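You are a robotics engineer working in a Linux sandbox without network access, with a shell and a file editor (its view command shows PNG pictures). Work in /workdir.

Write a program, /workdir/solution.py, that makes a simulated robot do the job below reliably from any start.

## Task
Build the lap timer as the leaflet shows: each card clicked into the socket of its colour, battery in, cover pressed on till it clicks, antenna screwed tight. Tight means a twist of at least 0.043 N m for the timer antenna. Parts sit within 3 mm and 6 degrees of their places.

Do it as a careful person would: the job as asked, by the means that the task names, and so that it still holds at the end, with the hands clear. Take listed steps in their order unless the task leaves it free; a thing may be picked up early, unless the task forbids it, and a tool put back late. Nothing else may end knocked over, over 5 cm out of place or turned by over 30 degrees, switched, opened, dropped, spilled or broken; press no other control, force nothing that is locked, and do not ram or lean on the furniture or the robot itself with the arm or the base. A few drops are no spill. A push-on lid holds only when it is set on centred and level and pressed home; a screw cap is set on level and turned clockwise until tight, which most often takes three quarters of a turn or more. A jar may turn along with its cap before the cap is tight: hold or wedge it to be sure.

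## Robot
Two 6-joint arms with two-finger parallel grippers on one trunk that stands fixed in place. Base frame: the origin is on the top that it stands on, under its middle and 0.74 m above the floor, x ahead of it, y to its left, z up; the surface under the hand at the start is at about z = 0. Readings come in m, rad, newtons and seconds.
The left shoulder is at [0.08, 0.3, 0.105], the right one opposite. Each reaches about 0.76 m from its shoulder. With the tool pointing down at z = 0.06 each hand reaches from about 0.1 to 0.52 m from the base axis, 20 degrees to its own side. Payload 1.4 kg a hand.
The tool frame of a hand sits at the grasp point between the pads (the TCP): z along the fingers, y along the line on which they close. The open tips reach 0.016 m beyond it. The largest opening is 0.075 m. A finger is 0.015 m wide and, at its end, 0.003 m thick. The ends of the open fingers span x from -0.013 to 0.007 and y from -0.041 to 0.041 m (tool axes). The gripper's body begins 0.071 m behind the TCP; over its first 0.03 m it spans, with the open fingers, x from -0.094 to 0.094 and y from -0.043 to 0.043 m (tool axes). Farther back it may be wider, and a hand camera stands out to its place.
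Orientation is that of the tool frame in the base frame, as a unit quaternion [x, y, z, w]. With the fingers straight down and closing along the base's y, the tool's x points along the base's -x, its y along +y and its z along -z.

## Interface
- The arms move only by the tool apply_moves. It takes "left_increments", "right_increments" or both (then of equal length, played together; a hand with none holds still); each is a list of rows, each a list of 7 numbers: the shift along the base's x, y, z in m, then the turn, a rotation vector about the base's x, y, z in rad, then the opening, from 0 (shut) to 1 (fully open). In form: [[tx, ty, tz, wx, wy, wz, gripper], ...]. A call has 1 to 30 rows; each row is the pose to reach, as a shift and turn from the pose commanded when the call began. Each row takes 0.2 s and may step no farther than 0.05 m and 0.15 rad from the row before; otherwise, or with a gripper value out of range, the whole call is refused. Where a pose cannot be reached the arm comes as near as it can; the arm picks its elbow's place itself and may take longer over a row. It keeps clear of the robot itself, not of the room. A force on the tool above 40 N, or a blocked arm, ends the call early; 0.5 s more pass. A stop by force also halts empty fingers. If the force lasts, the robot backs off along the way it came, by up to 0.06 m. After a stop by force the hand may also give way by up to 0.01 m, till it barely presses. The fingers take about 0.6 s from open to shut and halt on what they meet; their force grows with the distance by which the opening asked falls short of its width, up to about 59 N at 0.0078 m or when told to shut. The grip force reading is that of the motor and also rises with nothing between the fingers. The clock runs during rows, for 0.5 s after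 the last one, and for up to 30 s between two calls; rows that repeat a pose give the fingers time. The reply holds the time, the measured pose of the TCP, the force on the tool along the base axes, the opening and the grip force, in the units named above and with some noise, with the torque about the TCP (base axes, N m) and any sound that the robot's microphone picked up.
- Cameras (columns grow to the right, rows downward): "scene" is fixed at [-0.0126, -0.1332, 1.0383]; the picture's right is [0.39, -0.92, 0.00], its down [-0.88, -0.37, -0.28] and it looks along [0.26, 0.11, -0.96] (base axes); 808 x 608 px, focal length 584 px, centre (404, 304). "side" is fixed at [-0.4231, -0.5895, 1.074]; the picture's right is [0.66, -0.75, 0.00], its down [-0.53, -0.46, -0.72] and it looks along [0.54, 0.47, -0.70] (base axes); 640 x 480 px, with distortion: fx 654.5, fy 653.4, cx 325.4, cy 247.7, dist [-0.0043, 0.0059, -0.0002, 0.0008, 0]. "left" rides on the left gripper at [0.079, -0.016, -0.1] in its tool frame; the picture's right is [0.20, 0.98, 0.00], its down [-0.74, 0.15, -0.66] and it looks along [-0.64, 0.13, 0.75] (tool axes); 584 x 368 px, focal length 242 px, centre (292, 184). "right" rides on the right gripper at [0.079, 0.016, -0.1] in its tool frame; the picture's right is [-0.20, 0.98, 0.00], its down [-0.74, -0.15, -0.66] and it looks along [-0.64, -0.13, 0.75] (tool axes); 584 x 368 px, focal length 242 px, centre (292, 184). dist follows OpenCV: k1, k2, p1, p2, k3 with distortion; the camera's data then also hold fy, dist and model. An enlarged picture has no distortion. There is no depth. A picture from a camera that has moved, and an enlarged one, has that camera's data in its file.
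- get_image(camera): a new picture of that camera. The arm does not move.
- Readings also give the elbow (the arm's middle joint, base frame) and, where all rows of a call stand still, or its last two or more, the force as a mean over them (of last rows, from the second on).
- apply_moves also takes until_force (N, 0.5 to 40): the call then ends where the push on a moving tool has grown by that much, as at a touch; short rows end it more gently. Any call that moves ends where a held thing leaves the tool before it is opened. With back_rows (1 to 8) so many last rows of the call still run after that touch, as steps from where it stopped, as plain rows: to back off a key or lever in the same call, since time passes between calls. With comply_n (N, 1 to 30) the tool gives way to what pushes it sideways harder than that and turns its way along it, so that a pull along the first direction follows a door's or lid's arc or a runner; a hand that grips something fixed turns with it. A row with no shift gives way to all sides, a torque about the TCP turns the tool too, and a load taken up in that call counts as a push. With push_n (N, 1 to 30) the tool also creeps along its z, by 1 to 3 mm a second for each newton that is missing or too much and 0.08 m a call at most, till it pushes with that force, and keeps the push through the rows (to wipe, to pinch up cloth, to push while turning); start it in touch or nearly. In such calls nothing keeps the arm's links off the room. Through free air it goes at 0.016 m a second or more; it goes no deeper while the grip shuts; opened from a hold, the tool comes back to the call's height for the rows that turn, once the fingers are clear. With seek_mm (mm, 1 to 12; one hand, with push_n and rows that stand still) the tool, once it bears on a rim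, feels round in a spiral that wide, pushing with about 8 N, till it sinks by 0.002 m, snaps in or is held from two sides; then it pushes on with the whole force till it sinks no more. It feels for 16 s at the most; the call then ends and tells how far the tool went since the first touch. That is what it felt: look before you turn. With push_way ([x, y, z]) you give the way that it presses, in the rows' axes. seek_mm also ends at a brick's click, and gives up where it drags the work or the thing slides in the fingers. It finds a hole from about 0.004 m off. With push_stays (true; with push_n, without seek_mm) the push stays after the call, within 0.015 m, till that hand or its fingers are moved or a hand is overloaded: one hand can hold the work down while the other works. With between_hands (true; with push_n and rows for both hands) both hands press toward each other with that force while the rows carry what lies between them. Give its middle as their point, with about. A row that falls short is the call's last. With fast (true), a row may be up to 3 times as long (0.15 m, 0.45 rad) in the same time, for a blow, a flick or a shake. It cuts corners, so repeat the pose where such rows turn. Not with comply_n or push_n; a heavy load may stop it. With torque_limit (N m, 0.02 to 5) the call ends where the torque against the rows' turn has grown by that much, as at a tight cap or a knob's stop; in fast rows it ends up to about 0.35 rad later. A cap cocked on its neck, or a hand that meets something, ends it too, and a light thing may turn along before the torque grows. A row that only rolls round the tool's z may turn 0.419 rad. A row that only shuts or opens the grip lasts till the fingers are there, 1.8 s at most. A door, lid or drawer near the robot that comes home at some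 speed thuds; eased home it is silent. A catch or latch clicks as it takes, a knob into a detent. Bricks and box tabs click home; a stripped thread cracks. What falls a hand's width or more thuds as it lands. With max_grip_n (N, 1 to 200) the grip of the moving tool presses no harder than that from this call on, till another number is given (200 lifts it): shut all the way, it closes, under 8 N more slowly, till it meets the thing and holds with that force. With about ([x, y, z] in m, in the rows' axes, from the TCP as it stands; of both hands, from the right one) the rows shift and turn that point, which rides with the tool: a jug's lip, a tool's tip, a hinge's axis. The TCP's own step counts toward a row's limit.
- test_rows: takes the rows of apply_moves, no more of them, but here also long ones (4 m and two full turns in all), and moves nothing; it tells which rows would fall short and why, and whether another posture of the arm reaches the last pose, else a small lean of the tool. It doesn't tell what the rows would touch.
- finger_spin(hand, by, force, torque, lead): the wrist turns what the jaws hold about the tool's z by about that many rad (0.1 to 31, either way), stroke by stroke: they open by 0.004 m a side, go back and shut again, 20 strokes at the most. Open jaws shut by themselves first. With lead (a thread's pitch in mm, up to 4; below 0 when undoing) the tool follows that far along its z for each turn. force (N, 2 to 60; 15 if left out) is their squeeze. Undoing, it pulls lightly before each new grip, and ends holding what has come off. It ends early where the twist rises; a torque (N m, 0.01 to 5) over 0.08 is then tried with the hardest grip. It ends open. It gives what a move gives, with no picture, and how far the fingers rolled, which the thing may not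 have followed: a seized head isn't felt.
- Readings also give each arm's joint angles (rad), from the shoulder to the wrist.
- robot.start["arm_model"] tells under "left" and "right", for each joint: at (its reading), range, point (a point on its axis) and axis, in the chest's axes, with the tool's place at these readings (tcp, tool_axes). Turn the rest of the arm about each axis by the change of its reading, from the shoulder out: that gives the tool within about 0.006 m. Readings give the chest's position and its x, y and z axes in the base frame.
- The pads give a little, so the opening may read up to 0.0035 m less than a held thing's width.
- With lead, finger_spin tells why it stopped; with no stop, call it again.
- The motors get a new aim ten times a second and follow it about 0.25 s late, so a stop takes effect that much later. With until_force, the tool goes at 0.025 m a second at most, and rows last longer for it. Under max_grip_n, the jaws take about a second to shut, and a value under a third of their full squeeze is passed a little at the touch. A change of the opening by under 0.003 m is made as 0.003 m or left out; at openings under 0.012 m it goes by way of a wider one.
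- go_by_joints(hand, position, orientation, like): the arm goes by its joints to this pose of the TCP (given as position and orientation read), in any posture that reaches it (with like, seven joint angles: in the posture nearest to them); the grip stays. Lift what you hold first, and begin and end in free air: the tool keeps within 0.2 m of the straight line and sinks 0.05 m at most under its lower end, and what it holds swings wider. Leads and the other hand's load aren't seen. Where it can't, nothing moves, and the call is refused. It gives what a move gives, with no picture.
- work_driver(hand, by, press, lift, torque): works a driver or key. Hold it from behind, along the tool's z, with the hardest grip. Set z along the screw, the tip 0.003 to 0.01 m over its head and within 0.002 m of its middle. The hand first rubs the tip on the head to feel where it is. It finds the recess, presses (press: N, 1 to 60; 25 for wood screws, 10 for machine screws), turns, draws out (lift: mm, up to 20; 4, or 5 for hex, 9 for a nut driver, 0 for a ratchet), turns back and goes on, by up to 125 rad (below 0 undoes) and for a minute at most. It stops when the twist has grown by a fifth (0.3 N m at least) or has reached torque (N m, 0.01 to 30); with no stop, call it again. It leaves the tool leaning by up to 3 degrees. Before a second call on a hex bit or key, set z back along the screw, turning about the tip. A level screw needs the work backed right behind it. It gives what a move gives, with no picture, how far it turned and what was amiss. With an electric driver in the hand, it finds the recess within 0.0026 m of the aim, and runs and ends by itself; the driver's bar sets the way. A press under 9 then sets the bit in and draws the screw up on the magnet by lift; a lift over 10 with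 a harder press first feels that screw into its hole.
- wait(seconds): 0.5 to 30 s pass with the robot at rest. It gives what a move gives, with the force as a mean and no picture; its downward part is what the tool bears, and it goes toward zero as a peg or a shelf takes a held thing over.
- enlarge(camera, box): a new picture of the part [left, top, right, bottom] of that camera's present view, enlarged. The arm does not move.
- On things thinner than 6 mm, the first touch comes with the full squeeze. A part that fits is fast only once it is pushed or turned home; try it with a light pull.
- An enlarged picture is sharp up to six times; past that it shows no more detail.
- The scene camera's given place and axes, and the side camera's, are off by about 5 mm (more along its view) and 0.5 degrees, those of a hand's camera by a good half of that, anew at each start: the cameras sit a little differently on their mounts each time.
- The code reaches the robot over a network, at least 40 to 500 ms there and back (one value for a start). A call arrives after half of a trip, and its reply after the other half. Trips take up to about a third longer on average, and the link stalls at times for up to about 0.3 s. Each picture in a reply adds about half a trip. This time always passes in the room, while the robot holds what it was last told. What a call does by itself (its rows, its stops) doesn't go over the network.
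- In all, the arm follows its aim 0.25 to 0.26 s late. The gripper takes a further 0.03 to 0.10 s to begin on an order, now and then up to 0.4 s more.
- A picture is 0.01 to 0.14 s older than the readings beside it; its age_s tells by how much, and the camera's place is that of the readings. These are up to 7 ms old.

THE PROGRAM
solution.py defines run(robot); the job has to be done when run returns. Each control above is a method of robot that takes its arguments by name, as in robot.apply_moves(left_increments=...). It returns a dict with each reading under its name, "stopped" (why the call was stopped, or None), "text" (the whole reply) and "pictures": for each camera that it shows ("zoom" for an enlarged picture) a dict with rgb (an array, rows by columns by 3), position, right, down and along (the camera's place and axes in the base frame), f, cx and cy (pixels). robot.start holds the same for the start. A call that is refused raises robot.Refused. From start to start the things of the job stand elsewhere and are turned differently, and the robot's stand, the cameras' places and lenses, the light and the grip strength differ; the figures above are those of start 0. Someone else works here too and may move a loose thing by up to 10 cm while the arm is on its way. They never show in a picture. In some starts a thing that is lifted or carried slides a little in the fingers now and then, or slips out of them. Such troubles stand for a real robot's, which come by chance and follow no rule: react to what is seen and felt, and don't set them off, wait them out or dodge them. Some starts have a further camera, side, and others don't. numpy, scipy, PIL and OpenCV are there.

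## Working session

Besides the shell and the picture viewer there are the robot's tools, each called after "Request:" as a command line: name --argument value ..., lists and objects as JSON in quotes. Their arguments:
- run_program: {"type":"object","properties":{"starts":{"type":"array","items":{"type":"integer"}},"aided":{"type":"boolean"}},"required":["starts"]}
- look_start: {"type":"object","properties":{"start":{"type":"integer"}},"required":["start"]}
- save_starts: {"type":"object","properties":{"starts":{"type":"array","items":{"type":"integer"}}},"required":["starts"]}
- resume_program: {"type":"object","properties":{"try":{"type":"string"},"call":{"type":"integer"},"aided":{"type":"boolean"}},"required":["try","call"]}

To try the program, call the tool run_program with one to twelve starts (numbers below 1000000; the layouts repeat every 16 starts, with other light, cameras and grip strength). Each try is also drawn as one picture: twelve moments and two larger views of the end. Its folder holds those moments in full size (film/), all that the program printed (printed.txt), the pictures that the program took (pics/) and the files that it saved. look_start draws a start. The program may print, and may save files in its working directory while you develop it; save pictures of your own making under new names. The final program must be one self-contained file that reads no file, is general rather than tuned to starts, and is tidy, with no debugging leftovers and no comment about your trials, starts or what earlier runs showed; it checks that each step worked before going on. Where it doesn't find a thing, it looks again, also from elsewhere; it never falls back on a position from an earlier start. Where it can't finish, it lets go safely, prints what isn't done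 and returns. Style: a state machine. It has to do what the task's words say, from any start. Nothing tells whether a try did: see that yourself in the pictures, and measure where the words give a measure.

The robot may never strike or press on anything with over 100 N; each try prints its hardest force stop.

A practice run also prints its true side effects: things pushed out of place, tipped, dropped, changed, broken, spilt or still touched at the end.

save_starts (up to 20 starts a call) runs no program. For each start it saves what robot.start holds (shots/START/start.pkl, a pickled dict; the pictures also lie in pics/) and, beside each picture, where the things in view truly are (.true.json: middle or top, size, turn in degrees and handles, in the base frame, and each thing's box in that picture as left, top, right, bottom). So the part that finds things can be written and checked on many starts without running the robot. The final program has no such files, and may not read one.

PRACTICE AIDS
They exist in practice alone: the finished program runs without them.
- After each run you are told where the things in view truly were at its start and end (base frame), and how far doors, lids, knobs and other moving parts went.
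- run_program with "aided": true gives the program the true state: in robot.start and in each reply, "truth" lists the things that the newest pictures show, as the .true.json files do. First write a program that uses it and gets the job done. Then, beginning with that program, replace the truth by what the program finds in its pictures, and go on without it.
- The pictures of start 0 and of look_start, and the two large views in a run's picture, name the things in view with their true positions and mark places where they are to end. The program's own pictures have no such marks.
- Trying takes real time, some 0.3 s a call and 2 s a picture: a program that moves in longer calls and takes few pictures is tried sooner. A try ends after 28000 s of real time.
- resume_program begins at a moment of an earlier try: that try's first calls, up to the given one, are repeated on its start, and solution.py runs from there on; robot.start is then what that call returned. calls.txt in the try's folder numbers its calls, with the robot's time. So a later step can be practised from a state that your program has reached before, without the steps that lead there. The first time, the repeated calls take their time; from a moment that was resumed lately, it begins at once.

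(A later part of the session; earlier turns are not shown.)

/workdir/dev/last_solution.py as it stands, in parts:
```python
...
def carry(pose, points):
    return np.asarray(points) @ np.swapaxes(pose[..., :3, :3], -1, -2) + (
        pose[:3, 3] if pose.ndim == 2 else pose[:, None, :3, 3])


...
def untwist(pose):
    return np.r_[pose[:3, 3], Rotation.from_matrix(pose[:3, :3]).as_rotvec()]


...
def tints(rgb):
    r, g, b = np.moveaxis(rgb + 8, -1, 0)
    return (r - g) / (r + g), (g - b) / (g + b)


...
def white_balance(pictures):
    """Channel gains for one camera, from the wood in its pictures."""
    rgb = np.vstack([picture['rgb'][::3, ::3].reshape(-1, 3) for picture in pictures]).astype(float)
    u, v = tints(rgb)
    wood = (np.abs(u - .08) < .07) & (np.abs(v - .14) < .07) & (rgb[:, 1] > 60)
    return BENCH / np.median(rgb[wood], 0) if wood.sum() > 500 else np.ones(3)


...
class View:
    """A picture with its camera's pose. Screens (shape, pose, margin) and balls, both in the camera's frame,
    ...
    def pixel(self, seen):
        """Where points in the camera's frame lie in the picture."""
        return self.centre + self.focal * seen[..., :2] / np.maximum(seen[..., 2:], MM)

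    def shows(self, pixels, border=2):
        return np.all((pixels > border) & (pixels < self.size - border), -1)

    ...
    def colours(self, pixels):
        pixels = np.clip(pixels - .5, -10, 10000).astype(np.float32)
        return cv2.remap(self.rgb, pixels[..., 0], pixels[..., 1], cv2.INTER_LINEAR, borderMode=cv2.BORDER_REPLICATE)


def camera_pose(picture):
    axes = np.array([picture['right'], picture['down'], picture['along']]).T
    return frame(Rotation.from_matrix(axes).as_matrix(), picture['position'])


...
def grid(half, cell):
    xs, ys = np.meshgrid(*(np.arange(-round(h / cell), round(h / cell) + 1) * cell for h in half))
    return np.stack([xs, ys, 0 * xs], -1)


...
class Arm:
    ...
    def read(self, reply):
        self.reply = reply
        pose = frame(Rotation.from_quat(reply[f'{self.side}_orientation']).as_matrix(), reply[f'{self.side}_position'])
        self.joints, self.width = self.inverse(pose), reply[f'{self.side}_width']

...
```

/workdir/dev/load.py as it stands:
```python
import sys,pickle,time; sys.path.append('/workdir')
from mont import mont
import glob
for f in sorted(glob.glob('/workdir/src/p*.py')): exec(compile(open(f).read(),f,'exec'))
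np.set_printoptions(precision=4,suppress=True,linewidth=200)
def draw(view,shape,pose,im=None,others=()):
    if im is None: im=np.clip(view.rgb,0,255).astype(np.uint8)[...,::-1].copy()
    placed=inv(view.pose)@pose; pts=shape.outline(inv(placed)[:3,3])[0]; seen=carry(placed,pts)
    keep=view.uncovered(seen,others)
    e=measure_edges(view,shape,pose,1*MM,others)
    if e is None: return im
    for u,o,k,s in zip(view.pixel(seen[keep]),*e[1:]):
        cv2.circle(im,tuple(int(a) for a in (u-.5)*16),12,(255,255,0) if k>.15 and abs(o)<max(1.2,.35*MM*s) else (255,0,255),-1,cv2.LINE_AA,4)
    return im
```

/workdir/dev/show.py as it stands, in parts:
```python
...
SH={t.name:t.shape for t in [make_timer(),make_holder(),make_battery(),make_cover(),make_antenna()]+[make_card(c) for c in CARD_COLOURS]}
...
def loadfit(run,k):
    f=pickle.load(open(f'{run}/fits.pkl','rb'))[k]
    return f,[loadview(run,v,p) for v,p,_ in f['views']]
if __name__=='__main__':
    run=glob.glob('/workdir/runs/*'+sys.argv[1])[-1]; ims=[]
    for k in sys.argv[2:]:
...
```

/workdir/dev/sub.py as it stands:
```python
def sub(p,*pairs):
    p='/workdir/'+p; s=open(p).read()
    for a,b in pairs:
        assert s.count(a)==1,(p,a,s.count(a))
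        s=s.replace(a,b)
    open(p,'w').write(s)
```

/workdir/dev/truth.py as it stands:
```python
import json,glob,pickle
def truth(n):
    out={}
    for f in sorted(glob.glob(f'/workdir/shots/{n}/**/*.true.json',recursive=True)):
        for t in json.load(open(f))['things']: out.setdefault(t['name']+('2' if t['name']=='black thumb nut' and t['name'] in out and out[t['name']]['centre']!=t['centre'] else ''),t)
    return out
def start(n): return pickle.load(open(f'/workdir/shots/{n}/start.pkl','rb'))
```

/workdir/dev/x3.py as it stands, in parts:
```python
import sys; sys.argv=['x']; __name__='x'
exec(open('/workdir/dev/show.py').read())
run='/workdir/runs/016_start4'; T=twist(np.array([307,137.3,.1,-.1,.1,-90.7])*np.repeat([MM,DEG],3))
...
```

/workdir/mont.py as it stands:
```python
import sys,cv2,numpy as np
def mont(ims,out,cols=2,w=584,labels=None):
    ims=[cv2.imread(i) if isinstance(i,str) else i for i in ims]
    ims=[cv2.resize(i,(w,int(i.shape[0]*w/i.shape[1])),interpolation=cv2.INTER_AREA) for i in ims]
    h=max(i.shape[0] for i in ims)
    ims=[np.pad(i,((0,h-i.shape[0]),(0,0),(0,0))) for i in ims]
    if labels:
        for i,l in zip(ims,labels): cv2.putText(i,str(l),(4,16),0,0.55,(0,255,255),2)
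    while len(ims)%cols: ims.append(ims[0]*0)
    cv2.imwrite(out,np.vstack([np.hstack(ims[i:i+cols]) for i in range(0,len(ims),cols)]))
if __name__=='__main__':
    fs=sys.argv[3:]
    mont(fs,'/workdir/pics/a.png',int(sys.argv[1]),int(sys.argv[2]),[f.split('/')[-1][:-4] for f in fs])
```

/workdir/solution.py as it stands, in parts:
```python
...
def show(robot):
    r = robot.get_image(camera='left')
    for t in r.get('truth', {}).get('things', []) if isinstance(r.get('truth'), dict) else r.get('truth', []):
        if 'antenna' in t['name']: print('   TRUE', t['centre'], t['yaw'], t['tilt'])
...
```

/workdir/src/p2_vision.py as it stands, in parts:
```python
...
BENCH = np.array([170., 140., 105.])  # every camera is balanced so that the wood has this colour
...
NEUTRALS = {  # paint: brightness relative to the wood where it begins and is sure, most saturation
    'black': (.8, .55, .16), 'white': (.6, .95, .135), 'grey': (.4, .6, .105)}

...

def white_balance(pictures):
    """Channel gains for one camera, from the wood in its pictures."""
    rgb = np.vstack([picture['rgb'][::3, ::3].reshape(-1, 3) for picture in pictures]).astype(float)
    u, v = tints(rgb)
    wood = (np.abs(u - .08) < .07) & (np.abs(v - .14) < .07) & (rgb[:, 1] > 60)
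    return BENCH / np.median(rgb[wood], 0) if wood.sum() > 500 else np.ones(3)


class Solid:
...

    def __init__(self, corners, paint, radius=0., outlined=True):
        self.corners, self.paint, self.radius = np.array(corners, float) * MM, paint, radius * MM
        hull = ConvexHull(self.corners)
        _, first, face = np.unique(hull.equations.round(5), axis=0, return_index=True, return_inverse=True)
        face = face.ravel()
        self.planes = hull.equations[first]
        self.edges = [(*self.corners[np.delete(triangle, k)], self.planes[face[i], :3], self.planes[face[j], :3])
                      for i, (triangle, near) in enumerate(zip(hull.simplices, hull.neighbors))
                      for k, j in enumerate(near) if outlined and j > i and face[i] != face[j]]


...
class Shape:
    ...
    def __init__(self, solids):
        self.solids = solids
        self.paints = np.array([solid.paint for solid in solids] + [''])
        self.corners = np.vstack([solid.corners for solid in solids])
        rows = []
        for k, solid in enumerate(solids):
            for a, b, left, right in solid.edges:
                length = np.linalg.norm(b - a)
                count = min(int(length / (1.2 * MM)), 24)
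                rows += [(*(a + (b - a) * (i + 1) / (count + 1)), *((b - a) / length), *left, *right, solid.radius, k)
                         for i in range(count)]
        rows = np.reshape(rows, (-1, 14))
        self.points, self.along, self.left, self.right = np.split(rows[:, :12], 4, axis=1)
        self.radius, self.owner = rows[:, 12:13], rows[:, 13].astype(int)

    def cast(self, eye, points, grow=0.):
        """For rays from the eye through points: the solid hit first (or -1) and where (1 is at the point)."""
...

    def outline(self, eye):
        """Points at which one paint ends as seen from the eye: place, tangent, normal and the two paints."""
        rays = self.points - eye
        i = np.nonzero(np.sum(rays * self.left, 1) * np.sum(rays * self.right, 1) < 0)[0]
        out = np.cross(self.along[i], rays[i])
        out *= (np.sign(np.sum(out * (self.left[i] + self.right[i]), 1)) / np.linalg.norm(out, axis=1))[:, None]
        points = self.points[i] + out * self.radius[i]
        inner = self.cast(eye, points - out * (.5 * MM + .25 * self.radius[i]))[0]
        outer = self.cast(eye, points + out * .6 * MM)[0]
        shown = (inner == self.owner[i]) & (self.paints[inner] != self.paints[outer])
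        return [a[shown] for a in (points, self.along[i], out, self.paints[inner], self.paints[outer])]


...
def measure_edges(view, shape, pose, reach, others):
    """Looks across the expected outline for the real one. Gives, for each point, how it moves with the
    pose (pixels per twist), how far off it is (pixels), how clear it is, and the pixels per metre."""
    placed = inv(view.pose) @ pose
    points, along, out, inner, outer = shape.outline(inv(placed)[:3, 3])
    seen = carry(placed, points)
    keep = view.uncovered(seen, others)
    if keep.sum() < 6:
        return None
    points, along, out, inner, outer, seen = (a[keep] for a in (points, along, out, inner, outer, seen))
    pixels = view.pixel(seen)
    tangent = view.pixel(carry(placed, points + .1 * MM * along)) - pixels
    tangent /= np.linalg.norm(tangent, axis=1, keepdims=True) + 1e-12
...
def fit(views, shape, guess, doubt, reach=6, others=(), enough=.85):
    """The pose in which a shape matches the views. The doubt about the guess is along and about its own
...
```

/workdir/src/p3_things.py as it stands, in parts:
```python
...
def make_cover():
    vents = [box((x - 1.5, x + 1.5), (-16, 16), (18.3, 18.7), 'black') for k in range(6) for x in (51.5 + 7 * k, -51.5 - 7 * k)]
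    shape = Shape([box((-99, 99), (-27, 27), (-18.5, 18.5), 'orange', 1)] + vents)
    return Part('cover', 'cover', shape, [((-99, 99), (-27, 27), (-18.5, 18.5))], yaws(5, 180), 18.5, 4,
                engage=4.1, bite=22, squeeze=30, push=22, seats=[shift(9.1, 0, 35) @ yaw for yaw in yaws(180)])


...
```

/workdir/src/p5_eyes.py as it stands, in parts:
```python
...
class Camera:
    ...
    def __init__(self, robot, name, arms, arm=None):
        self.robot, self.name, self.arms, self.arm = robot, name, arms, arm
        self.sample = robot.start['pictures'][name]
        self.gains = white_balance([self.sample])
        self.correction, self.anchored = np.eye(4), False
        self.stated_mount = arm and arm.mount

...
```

```bash
cat /workdir/runs/019_start11/printed.txt
```

```text
-0.5 15 0.03 951.5 ['fingers rolled: -0.017', 'strokes: 2', 'stopped: the twist at the wrist rose to the torque asked for'] [-0.0029 -0.0011 -0.0033] [0.02, 0.02, 0.02]
   TRUE [0.195, 0.251, 0.063] 163.0 0
-0.5 15 0.045 966.9 ['fingers rolled: -0.017', 'strokes: 2', 'stopped: the twist at the wrist rose to the torque asked for'] [ 0.0006 -0.0009 -0.0001] [-0.03, 0.0, 0.03]
   TRUE [0.195, 0.251, 0.063] 165.0 0
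1 15 0.08 980.0 ['fingers rolled: 0.262', 'strokes: 2', 'stopped: the twist at the wrist rose to the torque asked for'] [ 0.0015 -0.0014 -0.0002] [0.0, -0.03, 0.02]
   TRUE [0.195, 0.251, 0.063] 161.0 0
1 15 0.08 993.4 ['fingers rolled: 0.017', 'strokes: 2', 'stopped: the twist at the wrist rose to the torque asked for'] [ 0.0003 -0.0005 -0.0005] [-0.02, -0.01, 0.01]
   TRUE [0.195, 0.251, 0.063] 161.0 0
-0.5 15 0.06 1006.0 ['fingers rolled: -0.017', 'strokes: 2', 'stopped: the twist at the wrist rose to the torque asked for'] [-0.0009 -0.0001 -0.0005] [-0.01, 0.02, 0.04]
   TRUE [0.195, 0.251, 0.063] 165.0 0
1 20 0.12 1019.1 ['fingers rolled: 0.244', 'strokes: 2', 'stopped: the twist at the wrist rose to the torque asked for'] [ 0.0006 -0.0005 -0.0003] [-0.02, 0.0, -0.02]
   TRUE [0.195, 0.251, 0.063] 161.0 0
1 20 0.2 1064.0 ['fingers rolled: 0.977', 'strokes: 2', 'stopped: the twist at the wrist rose to the torque asked for'] [ 0.0004 -0.0002 -0.0005] [-0.01, 0.0, 0.02]
   TRUE [0.195, 0.251, 0.063] 160.0 0
1 20 0.3 1076.0 ['fingers rolled: 0.995', 'strokes: 1'] [ 0.0003 -0.0039 -0.0003] [-0.03, -0.01, 0.02]
   TRUE [0.195, 0.251, 0.063] 160.0 0
1 20 0.5 1083.9 ['fingers rolled: 0.995', 'strokes: 1'] [ 0.0007 -0.0038 -0.0005] [-0.02, 0.0, 0.01]
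   TRUE [0.195, 0.251, 0.063] 160.0 0
```

```bash
cd /workdir; export OMP_NUM_THREADS=1; python3 dev/show.py 017_start11 71 77 93 99; python3 - <<'EOF'
exec(open('/workdir/dev/truth.py').read())
for k,t in truth(11).items(): print(k,t['centre'],t['size'])
EOF
```

```text
timer battery [0.136, -0.029, 0.011] [0.046, 0.024, 0.022]
red receiver card [0.299, 0.337, 0.006] [0.011, 0.03, 0.034]
yellow receiver card [0.391, 0.299, 0.006] [0.011, 0.03, 0.034]
green receiver card [0.323, -0.066, 0.006] [0.011, 0.03, 0.034]
blue receiver card [0.259, 0.275, 0.006] [0.011, 0.03, 0.034]
white controller card [0.393, 0.023, 0.006] [0.011, 0.037, 0.034]
timer cover [0.161, -0.133, 0.019] [0.198, 0.054, 0.037]
timer antenna [0.312, 0.232, 0.045] [0.017, 0.016, 0.082]
black thumb nut [0.225, -0.306, 0.11] [0.021, 0.02, 0.012]
propeller guard [0.225, -0.388, 0.111] [0.182, 0.137, 0.022]
broken red propeller [0.234, -0.382, 0.071] [0.104, 0.015, 0.009]
spinner nut [0.225, -0.388, 0.086] [0.016, 0.016, 0.021]
card holder [0.312, 0.136, 0.007] [0.224, 0.052, 0.013]
black thumb nut2 [0.225, -0.47, 0.11] [0.021, 0.02, 0.012]
thrust rig leaflet [0.524, -0.52, 0.133] [0.42, 0.193, 0.265]
lap timer leaflet [0.524, 0.05, 0.133] [0.42, 0.193, 0.265]
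```

View /workdir/pics/a.png

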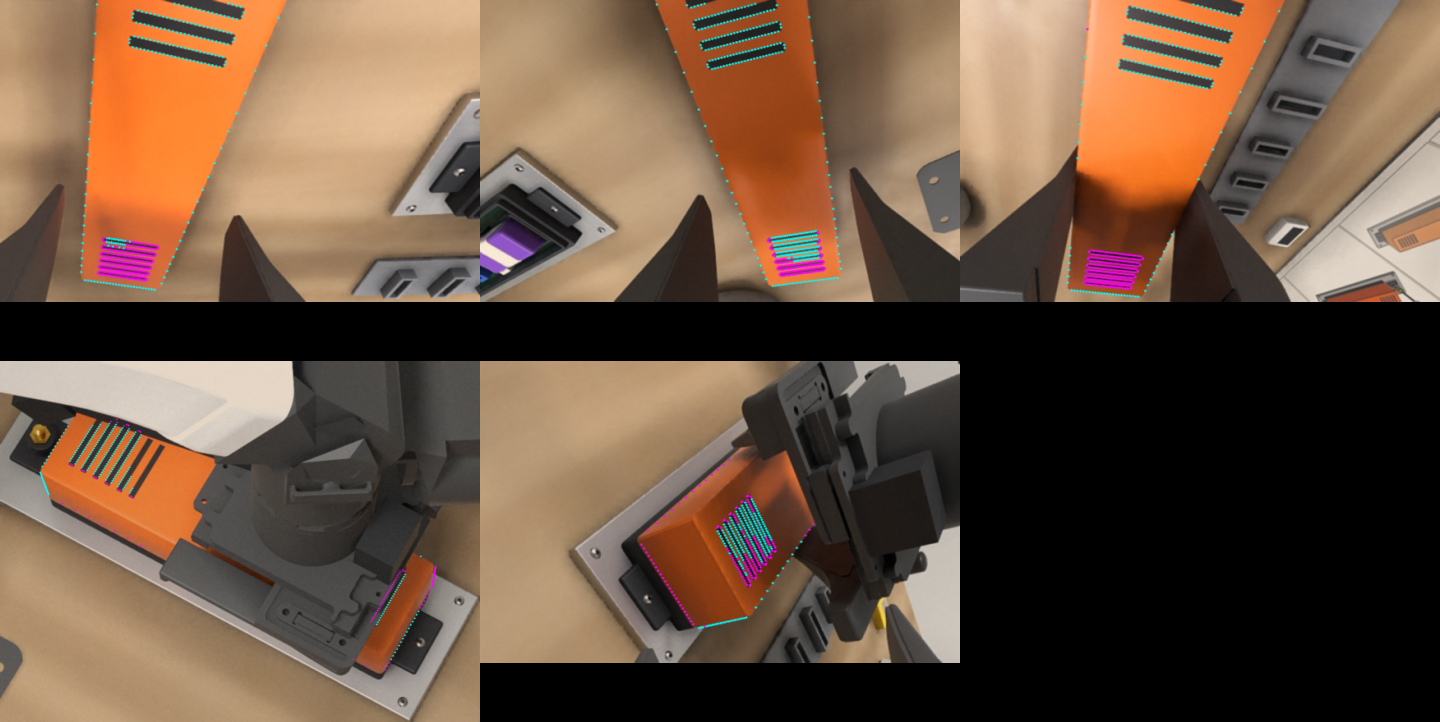

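```bash
cd /workdir; export OMP_NUM_THREADS=1; cat dev/sub.py; cat > dev/wb.py <<'EOF'
exec(open('/workdir/dev/load.py').read()); exec(open('/workdir/dev/truth.py').read())
def wb2(picture):
    spots = grid((.17,.36), 4*MM).reshape(-1,3) + (.26,.08,0)
    view = View(picture, 1, camera_pose(picture))
    seen = carry(inv(view.pose), spots)
    px = view.pixel(seen); ok = view.shows(px) & (seen[:,Z] > .05)
    rgb = view.colours(px[ok][None])[0]
    rgb = rgb[rgb[:,0] > 1.04*rgb[:,2]] if 0 else rgb
    tint = np.array(tints(rgb)).T
    sat = np.hypot(*tint.T)
    counts,ue,ve = np.histogram2d(*tint[rgb[:,1]>70].T, bins=(np.arange(-.1,.3,.01), np.arange(-.05,.35,.01)))
    counts = cv2.GaussianBlur(counts,(0,0),1.5)
    i,j = np.unravel_index(counts.argmax(), counts.shape)
    wood = (np.linalg.norm(tint-(ue[i]+.005,ve[j]+.005),axis=1)<.04)&(rgb[:,1]>70)
    return np.median(rgb[wood],0), wood.mean(), ok.sum()
for n in range(56):
    s=start(n); out=[]
    for c in ('scene','side','left','right'):
        if c not in s['pictures']: out.append(' '*44); continue
        p=s['pictures'][c]; w,share,k=wb2(p); old=BENCH/white_balance([p])
        out.append('%s u%.2f v%.2f %.2f d%s'%(w.astype(int),*tints(w),share,(old-w).astype(int)))
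    print(n,' | '.join(o.ljust(48) for o in out))
EOF
python3 dev/wb.py
```

```text
def sub(p,*pairs):
    p='/workdir/'+p; s=open(p).read()
    for a,b in pairs:
        assert s.count(a)==1,(p,a,s.count(a))
        s=s.replace(a,b)
    open(p,'w').write(s)
0 [172 138 104] u0.11 v0.13 0.71 d[-2 -2 -2]       | [167 138 106] u0.09 v0.12 0.63 d[-8 -6 -4]       | [127 116  95] u0.04 v0.09 0.57 d[0 0 0]          | [180 142 107] u0.11 v0.13 0.61 d[-16 -12 -10]   
1 [162 128  91] u0.11 v0.16 0.64 d[4 5 5]          | [151 119  85] u0.11 v0.16 0.58 d[8 9 7]          | [138 105  74] u0.13 v0.16 0.83 d[-3 -2 -1]       | [149 115  82] u0.12 v0.15 0.21 d[-6 -4 -2]      
2 [173 141 104] u0.10 v0.14 0.62 d[10  9  7]       | [178 151 116] u0.08 v0.12 0.46 d[0 0 0]          | [151 123  90] u0.10 v0.14 0.88 d[4 4 3]          | [127 111  88] u0.06 v0.11 0.91 d[-12 -12 -10]   
3 [155 128  99] u0.09 v0.12 0.59 d[0 0 0]          | [154 122  90] u0.11 v0.14 0.37 d[15 12  8]       | [125 102  77] u0.09 v0.13 0.56 d[3 4 3]          | [132 113  84] u0.07 v0.14 0.88 d[-5 -5 -4]      
4 [166 137 100] u0.09 v0.15 0.64 d[-1 -1 -1]       | [153 128  91] u0.09 v0.16 0.65 d[-5 -4 -2]       | [154 130  94] u0.08 v0.15 0.58 d[-1 -2  0]       | [216 172 122] u0.11 v0.16 0.61 d[-27 -21 -15]   
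5 [166 143 113] u0.07 v0.11 0.58 d[9 8 8]          | [182 137 102] u0.13 v0.14 0.54 d[14 12 11]       | [189 153 116] u0.10 v0.13 0.82 d[-3 -2 -1]       | [175 147 115] u0.08 v0.12 0.96 d[-15 -13 -12]   
6 [160 134 106] u0.08 v0.11 0.70 d[-2 -3 -3]       | [142 118  90] u0.09 v0.13 0.66 d[-4 -4 -2]       | [132 110  87] u0.08 v0.11 0.56 d[ 0 -1 -1]       | [147 127 102] u0.07 v0.10 0.52 d[-9 -7 -6]      
7 [175 151 122] u0.07 v0.10 0.61 d[0 0 0]          | [201 168 130] u0.09 v0.12 0.53 d[8 7 7]          | [161 141 112] u0.06 v0.11 0.61 d[4 5 4]          | [177 159 128] u0.05 v0.10 0.92 d[-5 -5 -6]      
8 [148 118  90] u0.11 v0.12 0.69 d[-1 -1  0]       | [142 117  88] u0.09 v0.13 0.60 d[0 0 0]          | [162 136 104] u0.08 v0.12 0.65 d[2 1 0]          | [188 155 122] u0.09 v0.11 0.60 d[-3 -3 -6]      
9 [179 141 106] u0.11 v0.13 0.58 d[5 4 3]          | [167 135  98] u0.10 v0.15 0.47 d[7 8 8]          | [159 131 101] u0.09 v0.12 0.83 d[-3 -3 -2]       | [167 130  95] u0.12 v0.15 0.71 d[-19 -16 -12]   
10 [127 105  75] u0.09 v0.15 0.66 d[4 6 7]          | [151 120  81] u0.11 v0.18 0.58 d[4 7 7]          | [134 111  78] u0.09 v0.16 0.80 d[-2 -1  0]       | [156 126  88] u0.10 v0.17 0.66 d[-9 -7 -4]      
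11 [180 158 128] u0.06 v0.10 0.67 d[7 7 6]          | [150 129 100] u0.07 v0.12 0.51 d[10  9  8]       | [165 146 117] u0.06 v0.11 0.83 d[-3 -2 -3]       | [193 173 145] u0.05 v0.09 1.00 d[-21 -20 -20]   
12 [168 140 101] u0.09 v0.15 0.71 d[-1 -1 -1]       | [181 151 109] u0.09 v0.15 0.59 d[-6  0  6]       | [145 125  92] u0.07 v0.14 0.54 d[1 1 1]          | [203 167 122] u0.09 v0.14 0.61 d[-30 -24 -18]   
13 [153 124  91] u0.10 v0.14 0.71 d[-4 -5 -4]       | [171 140 104] u0.09 v0.14 0.58 d[-10  -7  -4]    | [142 116  85] u0.09 v0.15 0.51 d[-6 -5 -4]       | [166 142 108] u0.08 v0.12 0.57 d[-18 -17 -13]   
14 [157 133 102] u0.08 v0.12 0.64 d[-5 -4 -4]       | [176 143 105] u0.10 v0.14 0.75 d[-4 -1  1]       | [151 125  91] u0.09 v0.14 0.76 d[3 2 1]          | [200 161 119] u0.10 v0.14 0.62 d[-41 -35 -27]   
15 [130 145 131] u-0.05 v0.05 0.60 d[ 39  -5 -26]   | [148 125  96] u0.08 v0.12 0.39 d[-3 -2 -1]       | [139 112  81] u0.10 v0.14 0.77 d[5 5 4]          | [168 148 115] u0.06 v0.12 0.82 d[-17 -16 -14]   
16 [174 147 116] u0.08 v0.11 0.74 d[-6 -5 -6]       | [187 165 129] u0.06 v0.11 0.59 d[-11 -10  -7]    | [163 141 111] u0.07 v0.11 0.59 d[-2 -2 -2]       | [178 152 120] u0.08 v0.11 0.60 d[-14 -12 -11]   
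17 [171 140 100] u0.09 v0.16 0.67 d[3 3 3]          | [160 134  96] u0.09 v0.15 0.59 d[0 0 2]          | [146 119  84] u0.10 v0.16 0.83 d[-3 -3 -1]       | [254 144  66] u0.26 v0.34 0.44 d[-107  -24   19]
18 [174 149 109] u0.08 v0.14 0.60 d[8 7 7]          | [170 135  94] u0.11 v0.17 0.54 d[0 0 3]          | [168 135  94] u0.10 v0.17 0.90 d[1 3 6]          | [183 148 105] u0.10 v0.16 0.94 d[-30 -24 -17]   
19 [144 126 104] u0.06 v0.09 0.66 d[0 1 1]          | [145 126  98] u0.07 v0.12 0.47 d[0 0 0]          | [120 103  81] u0.07 v0.11 0.59 d[4 3 3]          | [164 139 109] u0.08 v0.11 0.92 d[-4 -5 -5]      
20 [186 158 119] u0.08 v0.13 0.68 d[0 0 0]          | [199 166 121] u0.09 v0.15 0.64 d[-9 -6 -3]       | [155 129  94] u0.09 v0.15 0.59 d[-1 -1  0]       | [175 151 115] u0.07 v0.13 0.59 d[-13 -12 -11]   
21 [131 110  86] u0.08 v0.11 0.63 d[7 8 6]          | [120 101  79] u0.08 v0.11 0.53 d[6 5 4]          | [121 104  81] u0.07 v0.11 0.82 d[-1 -1 -1]       | [142 120  93] u0.08 v0.12 0.96 d[-9 -9 -8]      
22 [171 144 111] u0.08 v0.12 0.63 d[-5 -4 -4]       | [170 148 118] u0.07 v0.10 0.54 d[-1  0  1]       | [153 129 100] u0.08 v0.12 0.59 d[ 0 -1 -1]       | [173 137 106] u0.11 v0.12 0.53 d[-13  -9  -9]   
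23 [198 163 119] u0.09 v0.15 0.59 d[-1  0  0]       | [200 164 118] u0.10 v0.15 0.48 d[-12   0   8]    | [191 148  99] u0.12 v0.19 0.62 d[2 3 6]          | [221 183 131] u0.09 v0.16 0.96 d[-28 -23 -17]   
24 [180 147 105] u0.10 v0.15 0.65 d[-2 -1  0]       | [173 145 104] u0.08 v0.15 0.56 d[-13  -4   2]    | [154 132  96] u0.07 v0.15 0.64 d[-1 -1 -1]       | [211 173 127] u0.10 v0.14 0.61 d[-27 -22 -18]   
25 [183 150 113] u0.09 v0.13 0.67 d[0 0 1]          | [153 116  82] u0.13 v0.16 0.57 d[7 7 6]          | [146 121  95] u0.09 v0.11 0.82 d[-2 -3 -2]       | [186 142 106] u0.13 v0.14 0.71 d[-20 -16 -14]   
26 [135 116  88] u0.07 v0.13 0.67 d[3 4 3]          | [136 116  86] u0.07 v0.14 0.55 d[11 12  9]       | [138 116  86] u0.08 v0.14 0.80 d[-2 -2 -2]       | [118  98  73] u0.08 v0.13 0.64 d[-7 -7 -6]      
27 [149 126  93] u0.08 v0.14 0.67 d[4 4 4]          | [140 115  83] u0.09 v0.15 0.51 d[2 6 7]          | [146 117  83] u0.10 v0.15 0.80 d[-5 -4 -1]       | [193 156 113] u0.10 v0.15 1.00 d[-27 -24 -18]   
28 [182 147 104] u0.10 v0.16 0.71 d[-1  0  0]       | [181 138  96] u0.13 v0.17 0.57 d[-8  1  7]       | [172 135  93] u0.12 v0.17 0.56 d[0 1 3]          | [208 164 117] u0.11 v0.16 0.61 d[-39 -29 -21]   
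29 [170 139  99] u0.09 v0.16 0.68 d[-5 -4 -4]       | [168 134  93] u0.11 v0.17 0.52 d[-16 -12  -5]    | [152 118  81] u0.12 v0.17 0.48 d[0 0 1]          | [186 152 109] u0.10 v0.15 0.57 d[-21 -18 -14]   
30 [157 131 101] u0.09 v0.12 0.67 d[-5 -5 -4]       | [167 127  94] u0.13 v0.14 0.68 d[0 1 1]          | [141 111  82] u0.11 v0.14 0.75 d[3 4 2]          | [183 138 100] u0.13 v0.15 0.57 d[-34 -27 -20]   
31 [178 146 104] u0.09 v0.16 0.60 d[-3  0  5]       | [176 144  98] u0.10 v0.18 0.52 d[0 4 7]          | [167 134  89] u0.11 v0.18 0.78 d[8 9 9]          | [225 184 128] u0.10 v0.17 0.89 d[-21 -16 -12]   
32 [189 153 114] u0.10 v0.14 0.67 d[-6 -4 -3]       | [195 159 119] u0.10 v0.14 0.63 d[-1 -1  0]       | [163 139 103] u0.08 v0.14 0.59 d[-1 -2 -1]       | [200 165 123] u0.09 v0.14 0.61 d[-18 -15 -12]   
33 [174 141 102] u0.10 v0.15 0.66 d[6 6 6]          | [192 155 113] u0.10 v0.15 0.56 d[0 2 6]          | [139 114  83] u0.09 v0.15 0.83 d[-1 -1  0]       | [254 155  77] u0.23 v0.31 0.45 d[-105  -33    9]
34 [177 141 101] u0.11 v0.15 0.63 d[2 2 2]          | [154 128  93] u0.09 v0.15 0.50 d[-2  3  7]       | [163 133  97] u0.09 v0.14 0.90 d[6 6 5]          | [172 139 101] u0.10 v0.15 0.92 d[-26 -22 -17]   
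35 [149 124  96] u0.08 v0.12 0.59 d[ 0  0 -1]       | [133 109  82] u0.09 v0.13 0.41 d[14 14  9]       | [146 115  82] u0.11 v0.15 0.59 d[4 3 4]          | [176 145 107] u0.09 v0.14 0.89 d[-15 -13 -10]   
36 [146 120  90] u0.09 v0.13 0.66 d[-2 -2 -1]       | [150 126  98] u0.08 v0.12 0.58 d[-7 -6 -5]       | [127 106  81] u0.08 v0.12 0.60 d[0 0 0]          | [155 127  97] u0.10 v0.13 0.57 d[-10 -10  -8]   
37 [164 129  94] u0.11 v0.15 0.62 d[11 11  9]       | [157 133 101] u0.08 v0.13 0.53 d[5 5 5]          | [172 141 103] u0.10 v0.14 0.84 d[-4 -4 -2]       | [214 177 136] u0.09 v0.13 0.95 d[-24 -20 -19]   
38 [164 143 108] u0.06 v0.13 0.66 d[-5 -5 -4]       | [175 152 121] u0.07 v0.11 0.49 d[-2 -1  0]       | [124 108  80] u0.07 v0.13 0.59 d[0 0 0]          | [161 134 100] u0.09 v0.13 0.51 d[-16 -10  -8]   
39 [191 154 111] u0.10 v0.15 0.63 d[4 6 7]          | [191 152 106] u0.11 v0.17 0.51 d[-6  0  6]       | [183 145 102] u0.11 v0.16 0.61 d[1 2 4]          | [216 170 119] u0.11 v0.17 0.96 d[-17 -13  -9]   
40 [171 139 105] u0.10 v0.13 0.72 d[4 3 4]          | [148 122  90] u0.09 v0.14 0.62 d[0 0 1]          | [156 126  94] u0.10 v0.13 0.67 d[0 0 0]          | [159 128  96] u0.10 v0.13 0.58 d[-10 -10  -9]   
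41 [155 123  86] u0.11 v0.16 0.65 d[10 10  9]       | [139 118  88] u0.07 v0.13 0.57 d[5 6 5]          | [158 128  91] u0.10 v0.16 0.84 d[-7 -6 -3]       | [149 139 105] u0.04 v0.13 0.71 d[-18 -19 -15]   
42 [144 119  91] u0.09 v0.12 0.64 d[10 11  9]       | [136 111  81] u0.09 v0.14 0.56 d[14 14 11]       | [140 116  90] u0.09 v0.12 0.82 d[-2 -1 -1]       | [140 118  92] u0.08 v0.11 0.66 d[-10  -8  -7]   
43 [144 116  82] u0.10 v0.16 0.65 d[7 8 6]          | [141 116  83] u0.09 v0.15 0.58 d[10  9  8]       | [123  97  72] u0.11 v0.14 0.80 d[-3 -2 -2]       | [147 128  95] u0.07 v0.14 1.00 d[-12 -14 -11]   
44 [155 134 106] u0.07 v0.11 0.69 d[-1 -1 -1]       | [146 129 105] u0.06 v0.10 0.56 d[-4 -4 -3]       | [119 102  81] u0.07 v0.11 0.56 d[1 2 1]          | [152 132 105] u0.07 v0.10 0.60 d[-13 -12 -11]   
45 [174 145 113] u0.09 v0.12 0.72 d[-8 -7 -7]       | [220 180 133] u0.10 v0.14 0.61 d[-16 -11  -6]    | [176 142 100] u0.10 v0.16 0.49 d[-1  0  2]       | [232 184 137] u0.11 v0.14 0.58 d[-24 -19 -16]   
46 [189 161 123] u0.08 v0.13 0.69 d[-14  -9  -5]    | [183 154 113] u0.08 v0.15 0.55 d[-13  -4  -1]    | [164 137  97] u0.09 v0.16 0.76 d[0 0 1]          | [194 159 115] u0.10 v0.15 0.63 d[-40 -31 -24]   
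47 [171 146 112] u0.07 v0.13 0.63 d[1 2 2]          | [160 135  98] u0.08 v0.15 0.56 d[0 1 3]          | [157 132  96] u0.08 v0.15 0.79 d[7 6 4]          | [176 147 109] u0.08 v0.14 0.88 d[-15 -13 -12]   
48 [167 138 101] u0.09 v0.14 0.67 d[-3 -2 -1]       | [166 137 100] u0.09 v0.15 0.57 d[-14  -6  -1]    | [147 123  90] u0.08 v0.14 0.59 d[0 0 0]          | [168 139 104] u0.09 v0.13 0.59 d[-11  -9  -8]   
49 [150 126  95] u0.08 v0.13 0.64 d[1 2 2]          | [160 140 111] u0.06 v0.10 0.56 d[6 6 7]          | [124 109  88] u0.06 v0.10 0.79 d[0 0 0]          | [127 109  86] u0.07 v0.11 0.21 d[ 0 -1 -3]      
50 [190 156 117] u0.09 v0.13 0.65 d[14 12 10]       | [169 140 104] u0.09 v0.14 0.54 d[4 4 4]          | [159 130  96] u0.09 v0.14 0.91 d[6 5 5]          | [178 146 109] u0.09 v0.14 0.94 d[-21 -17 -14]   
51 [151 128  99] u0.08 v0.12 0.60 d[-1 -2 -2]       | [163 132  98] u0.10 v0.14 0.54 d[1 3 3]          | [152 124  94] u0.10 v0.13 0.61 d[6 6 5]          | [175 143 105] u0.09 v0.14 0.85 d[-14 -12 -10]   
52 [161 132  97] u0.09 v0.14 0.72 d[-1 -1  0]       | [182 143 101] u0.11 v0.16 0.63 d[-4 -3 -1]       | [153 119  86] u0.12 v0.15 0.60 d[-2 -2  0]       | [180 142 103] u0.11 v0.15 0.59 d[-15 -13 -11]   
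53 [163 130  93] u0.11 v0.15 0.64 d[8 7 6]          | [161 132  99] u0.09 v0.13 0.55 d[6 6 6]          | [138 112  81] u0.10 v0.15 0.82 d[-3 -3 -1]       | [201 168 127] u0.09 v0.13 0.97 d[-34 -30 -24]   
54 [181 148 109] u0.09 v0.14 0.72 d[-6 -5 -5]       | [187 152 109] u0.10 v0.16 0.64 d[-14  -7  -2]    | [174 140 104] u0.10 v0.14 0.57 d[ 0 -1  0]       | [194 153 114] u0.11 v0.14 0.54 d[-24 -14 -11]   
55 [136 116  86] u0.08 v0.13 0.58 d[2 2 3]          | [145 125  93] u0.07 v0.14 0.51 d[-3 -3 -1]       | [195 161 117] u0.09 v0.15 0.61 d[2 2 2]          | [172 144 103] u0.08 v0.15 0.93 d[-15 -13  -9]   
```

```bash
cd /workdir; export OMP_NUM_THREADS=1; python3 - <<'EOF'
exec(open('dev/sub.py').read())
sub('src/p2_vision.py',
('''def white_balance(pictures):
    """Channel gains for one camera, from the wood in its pictures."""
    rgb = np.vstack([picture['rgb'][::3, ::3].reshape(-1, 3) for picture in pictures]).astype(float)
    u, v = tints(rgb)
    wood = (np.abs(u - .08) < .07) & (np.abs(v - .14) < .07) & (rgb[:, 1] > 60)
    return BENCH / np.median(rgb[wood], 0) if wood.sum() > 500 else np.ones(3)
''','''def white_balance(picture):
    """Channel gains for one camera. The wood is the commonest likely tint where its picture shows the bench."""
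    rows, columns = np.mgrid[:picture['rgb'].shape[0]:3, :picture['rgb'].shape[1]:3]
    camera = camera_pose(picture)
    rays = np.dstack([columns - picture['cx'], rows - picture['cy'], np.full(rows.shape, picture['f'])]) @ camera[:3, :3].T
    spots = camera[:2, 3] + rays[..., :2] * camera[Z, 3] / np.maximum(-rays[..., Z:], 1)
    rgb = picture['rgb'][::3, ::3][np.all((spots > (.05, -.5)) & (spots < (.47, .5)), -1)].astype(float)
    rgb = rgb[rgb[:, 1] > 60]
    tint = np.transpose(tints(rgb))
    usual, trials = np.array(tints(BENCH)), tint[::len(tint) // 300 + 1]
    alike = np.linalg.norm(trials[:, None] - tint, axis=-1) < .04
    wood = alike[np.argmax(alike.sum(1) * np.exp(-np.sum((trials - usual) ** 2, 1) / .15 ** 2))]
    return BENCH / np.median(rgb[wood], 0)
'''),
('''    def outline(self, eye):
        """Points at which one paint ends as seen from the eye: place, tangent, normal and the two paints."""''',
'''    def outline(self, eye, blur):
        """Points at which one paint ends as seen from the eye: place, tangent, normal and the two paints.
        Stripes narrower than the blur, an angle, are left out."""'''),
('''        shown = (inner == self.owner[i]) & (self.paints[inner] != self.paints[outer])
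''','''        deeper = self.cast(eye, points - out * blur * np.linalg.norm(rays[i], axis=1, keepdims=True))[0]
        shown = (inner == self.owner[i]) & (self.paints[inner] != self.paints[outer]) & (self.paints[inner] == self.paints[deeper])
'''),
("shape.outline(inv(placed)[:3, 3])","shape.outline(inv(placed)[:3, 3], 3 / view.focal[0])"))
sub('src/p5_eyes.py',("white_balance([self.sample])","white_balance(self.sample)"))
sub('dev/load.py',("shape.outline(inv(placed)[:3,3])","shape.outline(inv(placed)[:3,3],3/view.focal[0])"))
EOF
cat > dev/wb.py <<'EOF'
exec(open('/workdir/dev/load.py').read()); exec(open('/workdir/dev/truth.py').read())
A=[]
for n in range(56):
    s=start(n); out=[]
    for c in ('scene','side','left','right'):
        if c not in s['pictures']: continue
        w=BENCH/white_balance(s['pictures'][c]); u,v=tints(w); A.append((w[1],u,v))
        if abs(u-.09)>.04 or abs(v-.135)>.05: print(n,c,w,u,v)
print(np.mean(A,0),np.std(A,0),np.min(A,0),np.max(A,0))
EOF
python3 dev/wb.py
cat > dev/refit.py <<'EOF'
exec(open('/workdir/dev/show.py').read().split("if __name__")[0])
for r in sys.argv[1:]:
    run=glob.glob('/workdir/runs/*'+r)[-1]; F=pickle.load(open(f'{run}/fits.pkl','rb'))
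    for k,f in enumerate(F):
        if f['name'] not in SH or f['result'][1]<.35: continue
        _,views=loadfit(run,k)
        g=fit(views,SH[f['name']],f['guess'],f['freedom'],f['reach'],[(SH[n],p) for n,p in f['others']],enough=.3)
        d=untwist(inv(f['result'][0])@g.pose)/np.repeat([MM,DEG],3)
        if abs(g.quality-f['result'][1])>.06 or np.abs(d).max()>.6: print(k,f['name'],[v[0] for v in f['views']],'q %.2f -> %.2f n %d -> %d'%(f['result'][1],g.quality,f['result'][2],g.support),d.round(1))
EOF
python3 dev/refit.py 017_start11
```

```text
0 left [129. 117.  96.] 0.04580152671755725 0.09170305676855896
15 scene [127. 141. 127.] -0.04929577464788732 0.04929577464788732
25 right [174. 132.  96.] 0.13043478260869565 0.14754098360655737
30 right [157. 117.  84.] 0.13793103448275862 0.15207373271889402
31 left [174. 139.  93.] 0.10638297872340426 0.185483870967742
41 right [139. 127.  95.] 0.0425531914893617 0.1344537815126051
[133.0781   0.0898   0.1378] [16.5128  0.0192  0.0199] [92.     -0.0493  0.0493] [180.       0.1379   0.1855]
18 battery [17] q 0.75 -> 0.67 n 118 -> 105 [-0.7  0.7  3.8  0.2  0.7 -0.1]
41 battery [43] q 0.81 -> 0.77 n 119 -> 112 [ 0.7  0.2  0.8 -0.1 -0.4  0.3]
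100 antenna [95] q 0.85 -> 0.85 n 108 -> 100 [-0.1 -0.3  0.8  0.2 -0.  -0.8]
101 antenna [96] q 0.82 -> 0.82 n 102 -> 94 [ 0.  -0.1  0.3  0.   0.   3.5]
```

```bash
cd /workdir; export OMP_NUM_THREADS=1; python3 - <<'EOF'
exec(open('dev/sub.py').read())
sub('src/p2_vision.py',
('''    def outline(self, eye, blur):
        """Points at which one paint ends as seen from the eye: place, tangent, normal and the two paints.
        Stripes narrower than the blur, an angle, are left out."""''','''    def outline(self, eye):
        """Points at which one paint ends as seen from the eye: place, tangent, normal and the two paints."""'''),
('''        deeper = self.cast(eye, points - out * blur * np.linalg.norm(rays[i], axis=1, keepdims=True))[0]
        shown = (inner == self.owner[i]) & (self.paints[inner] != self.paints[outer]) & (self.paints[inner] == self.paints[deeper])
''','''        shown = (inner == self.owner[i]) & (self.paints[inner] != self.paints[outer])
'''),
("shape.outline(inv(placed)[:3, 3], 3 / view.focal[0])","shape.outline(inv(placed)[:3, 3])"),
("'black': (.8, .55, .16),","'black': (.8, .55, .16), 'dark': (.7, .4, 1),"),
("count = min(int(length / (1.2 * MM)), 24)","count = min(int(length / (solid.pitch * MM)), 24)"),
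("""    def __init__(self, corners, paint, radius=0., outlined=True):
        self.corners, self.paint, self.radius = np.array(corners, float) * MM, paint, radius * MM
""","""    def __init__(self, corners, paint, radius=0., outlined=True):
        self.corners, self.paint, self.radius = np.array(corners, float) * MM, paint, radius * MM
        self.pitch = 4 if paint == 'dark' else 1.2
"""))
sub('dev/load.py',("shape.outline(inv(placed)[:3,3],3/view.focal[0])","shape.outline(inv(placed)[:3,3])"))
sub('src/p3_things.py',("(18.3, 18.7), 'black')","(18.3, 18.7), 'dark')"))
EOF
python3 dev/refit.py 017_start11;python3 dev/refit.py 017_start6 | grep cover
```

```text
18 battery [17] q 0.75 -> 0.67 n 118 -> 105 [-0.7  0.7  3.8  0.2  0.7 -0.1]
71 cover [67] q 0.43 -> 1.00 n 214 -> 199 [ 0.1  0.   0.1  0.1 -0.1 -0. ]
72 cover [67] q 0.43 -> 1.00 n 214 -> 199 [ 0.1  0.   0.1  0.1 -0.1 -0. ]
74 cover [70] q 0.41 -> 1.00 n 206 -> 197 [ 0.1  0.   0.1  0.  -0.  -0. ]
75 cover [70] q 0.41 -> 1.00 n 206 -> 197 [ 0.1  0.   0.1  0.  -0.  -0. ]
77 cover [73] q 0.73 -> 1.00 n 388 -> 210 [-0.  0.  0. -0.  0. -0.]
78 cover [73] q 0.73 -> 1.00 n 388 -> 210 [-0.  0.  0. -0.  0. -0.]
79 cover [74] q 0.52 -> 0.97 n 290 -> 204 [-0. -0.  0. -0.  0.  0.]
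80 cover [75] q 0.64 -> 0.83 n 356 -> 174 [-0. -0. -0. -0.  0.  0.]
81 cover [76] q 0.48 -> 0.55 n 263 -> 117 [-0.  -0.   0.1 -0.   0.1  0. ]
82 cover [76] q 0.48 -> 0.55 n 263 -> 117 [-0.1 -0.   0.1 -0.1  0.1  0. ]
83 cover [78] q 0.90 -> 0.97 n 691 -> 327 [-0.  -0.2 -0.1 -0.1  0.  -0.1]
84 cover [79] q 0.39 -> 1.00 n 201 -> 203 [ 0.1  0.   0.1  0.2 -0.1 -0. ]
85 cover [79] q 0.39 -> 1.00 n 201 -> 203 [ 0.1  0.   0.1  0.2 -0.1 -0. ]
87 cover [82] q 0.40 -> 0.62 n 206 -> 150 [-14.    0.    0.    0.1  -0.   -0. ]
88 cover [82] q 0.40 -> 1.00 n 206 -> 204 [ 0.   0.   0.1  0.1 -0.  -0. ]
89 cover [84] q 0.91 -> 0.99 n 702 -> 331 [-0.  -0.2 -0.1 -0.1  0.  -0.1]
93 cover [87] q 0.42 -> 1.00 n 223 -> 202 [-0.  -0.   0.1 -0.1  0.  -0. ]
96 cover [88, 90] q 0.63 -> 0.77 n 445 -> 259 [-0.1  0.1 -0.2 -0.1  0.  -0. ]
67 cover [70] q 0.50 -> 1.00 n 259 -> 204 [-0.   0.   0.1  0.   0.  -0. ]
68 cover [70] q 0.50 -> 0.57 n 259 -> 116 [ 1.  -0.1  2.8  0.1 -3.2 -0.1]
69 cover [71] q 0.58 -> 1.00 n 324 -> 210 [-0. -0.  0. -0.  0. -0.]
70 cover [72] q 0.57 -> 1.00 n 316 -> 209 [ 0. -0. -0.  0.  0.  0.]
71 cover [73] q 0.45 -> 1.00 n 246 -> 214 [ 0.   0.   0.1 -0.  -0.   0. ]
72 cover [73] q 0.45 -> 1.00 n 246 -> 214 [-0. -0.  0.  0.  0.  0.]
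73 cover [75] q 1.00 -> 1.00 n 720 -> 288 [-0.1 -0.  -0.7 -0.2  0.1  0. ]
74 cover [76] q 0.42 -> 0.64 n 222 -> 155 [-14.   0.   0.  -0.  -0.   0.]
75 cover [76] q 0.42 -> 1.00 n 222 -> 209 [ 0.1  0.   0.1  0.1 -0.1  0. ]
76 cover [78] q 1.00 -> 1.00 n 720 -> 288 [-0.1 -0.1 -0.7 -0.2  0.1  0. ]
77 cover [79] q 0.45 -> 1.00 n 233 -> 206 [ 0.   0.   0.1  0.  -0.   0. ]
78 cover [79] q 0.45 -> 1.00 n 233 -> 206 [ 0.   0.   0.1  0.  -0.   0. ]
79 cover [81] q 1.00 -> 1.00 n 720 -> 288 [-0.1 -0.1 -0.7 -0.3  0.1  0. ]
80 cover [82] q 0.40 -> 0.63 n 208 -> 151 [-14.    0.    0.1  -0.   -0.    0. ]
81 cover [82] q 0.40 -> 1.00 n 208 -> 205 [ 0.1  0.   0.1  0.1 -0.1  0. ]
82 cover [84] q 1.00 -> 1.00 n 720 -> 288 [-0.1 -0.  -0.7 -0.2  0.1  0. ]
83 cover [85] q 0.54 -> 1.00 n 296 -> 214 [-0.   0.   0.1  0.1  0.1  0. ]
84 cover [85] q 0.54 -> 1.00 n 296 -> 214 [-0.   0.   0.1  0.1  0.1  0. ]
85 cover [86] q 0.64 -> 0.93 n 341 -> 187 [-0.  0.  0.  0.  0.  0.]
86 cover [87] q 0.68 -> 1.00 n 365 -> 202 [-0.   0.   0.   0.1  0.  -0. ]
87 cover [88] q 0.45 -> 1.00 n 240 -> 209 [ 0.  0.  0.  0. -0. -0.]
88 cover [88] q 0.45 -> 1.00 n 240 -> 209 [-0. -0.  0. -0.  0. -0.]
90 cover [91] q 0.46 -> 0.55 n 252 -> 118 [-0.  -0.   0.1 -0.   0.1  0. ]
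91 cover [91] q 0.46 -> 0.55 n 252 -> 118 [-0.  -0.   0.1 -0.   0.1  0. ]
93 cover [94] q 0.38 -> 0.62 n 194 -> 146 [-14.    0.    0.1   0.   -0.   -0. ]
94 cover [94] q 0.38 -> 1.00 n 194 -> 201 [ 0.1  0.   0.1  0.1 -0.  -0. ]
96 cover [97] q 0.72 -> 0.60 n 399 -> 130 [-0. -0.  0.  0.  0. -0.]
97 cover [97] q 0.72 -> 0.60 n 399 -> 130 [-0.  0.  0.  0.  0. -0.]
99 cover [99] q 0.89 -> 0.45 n 413 -> 72 [-0.  -0.   0.  -0.2  0.1  0. ]
102 cover [100, 101, 103] q 0.74 -> 0.65 n 575 -> 254 [ 0.1  0.1 -3.6 -0.4  1.7 -0.1]
105 cover [104, 105, 107] q 0.71 -> 0.58 n 543 -> 223 [ 0.2  0.3 -3.2  0.1  1.5 -0.2]
106 cover [108] q 0.85 -> 0.49 n 345 -> 71 [-0.   0.  -0.   0.1  0.1  0. ]
```

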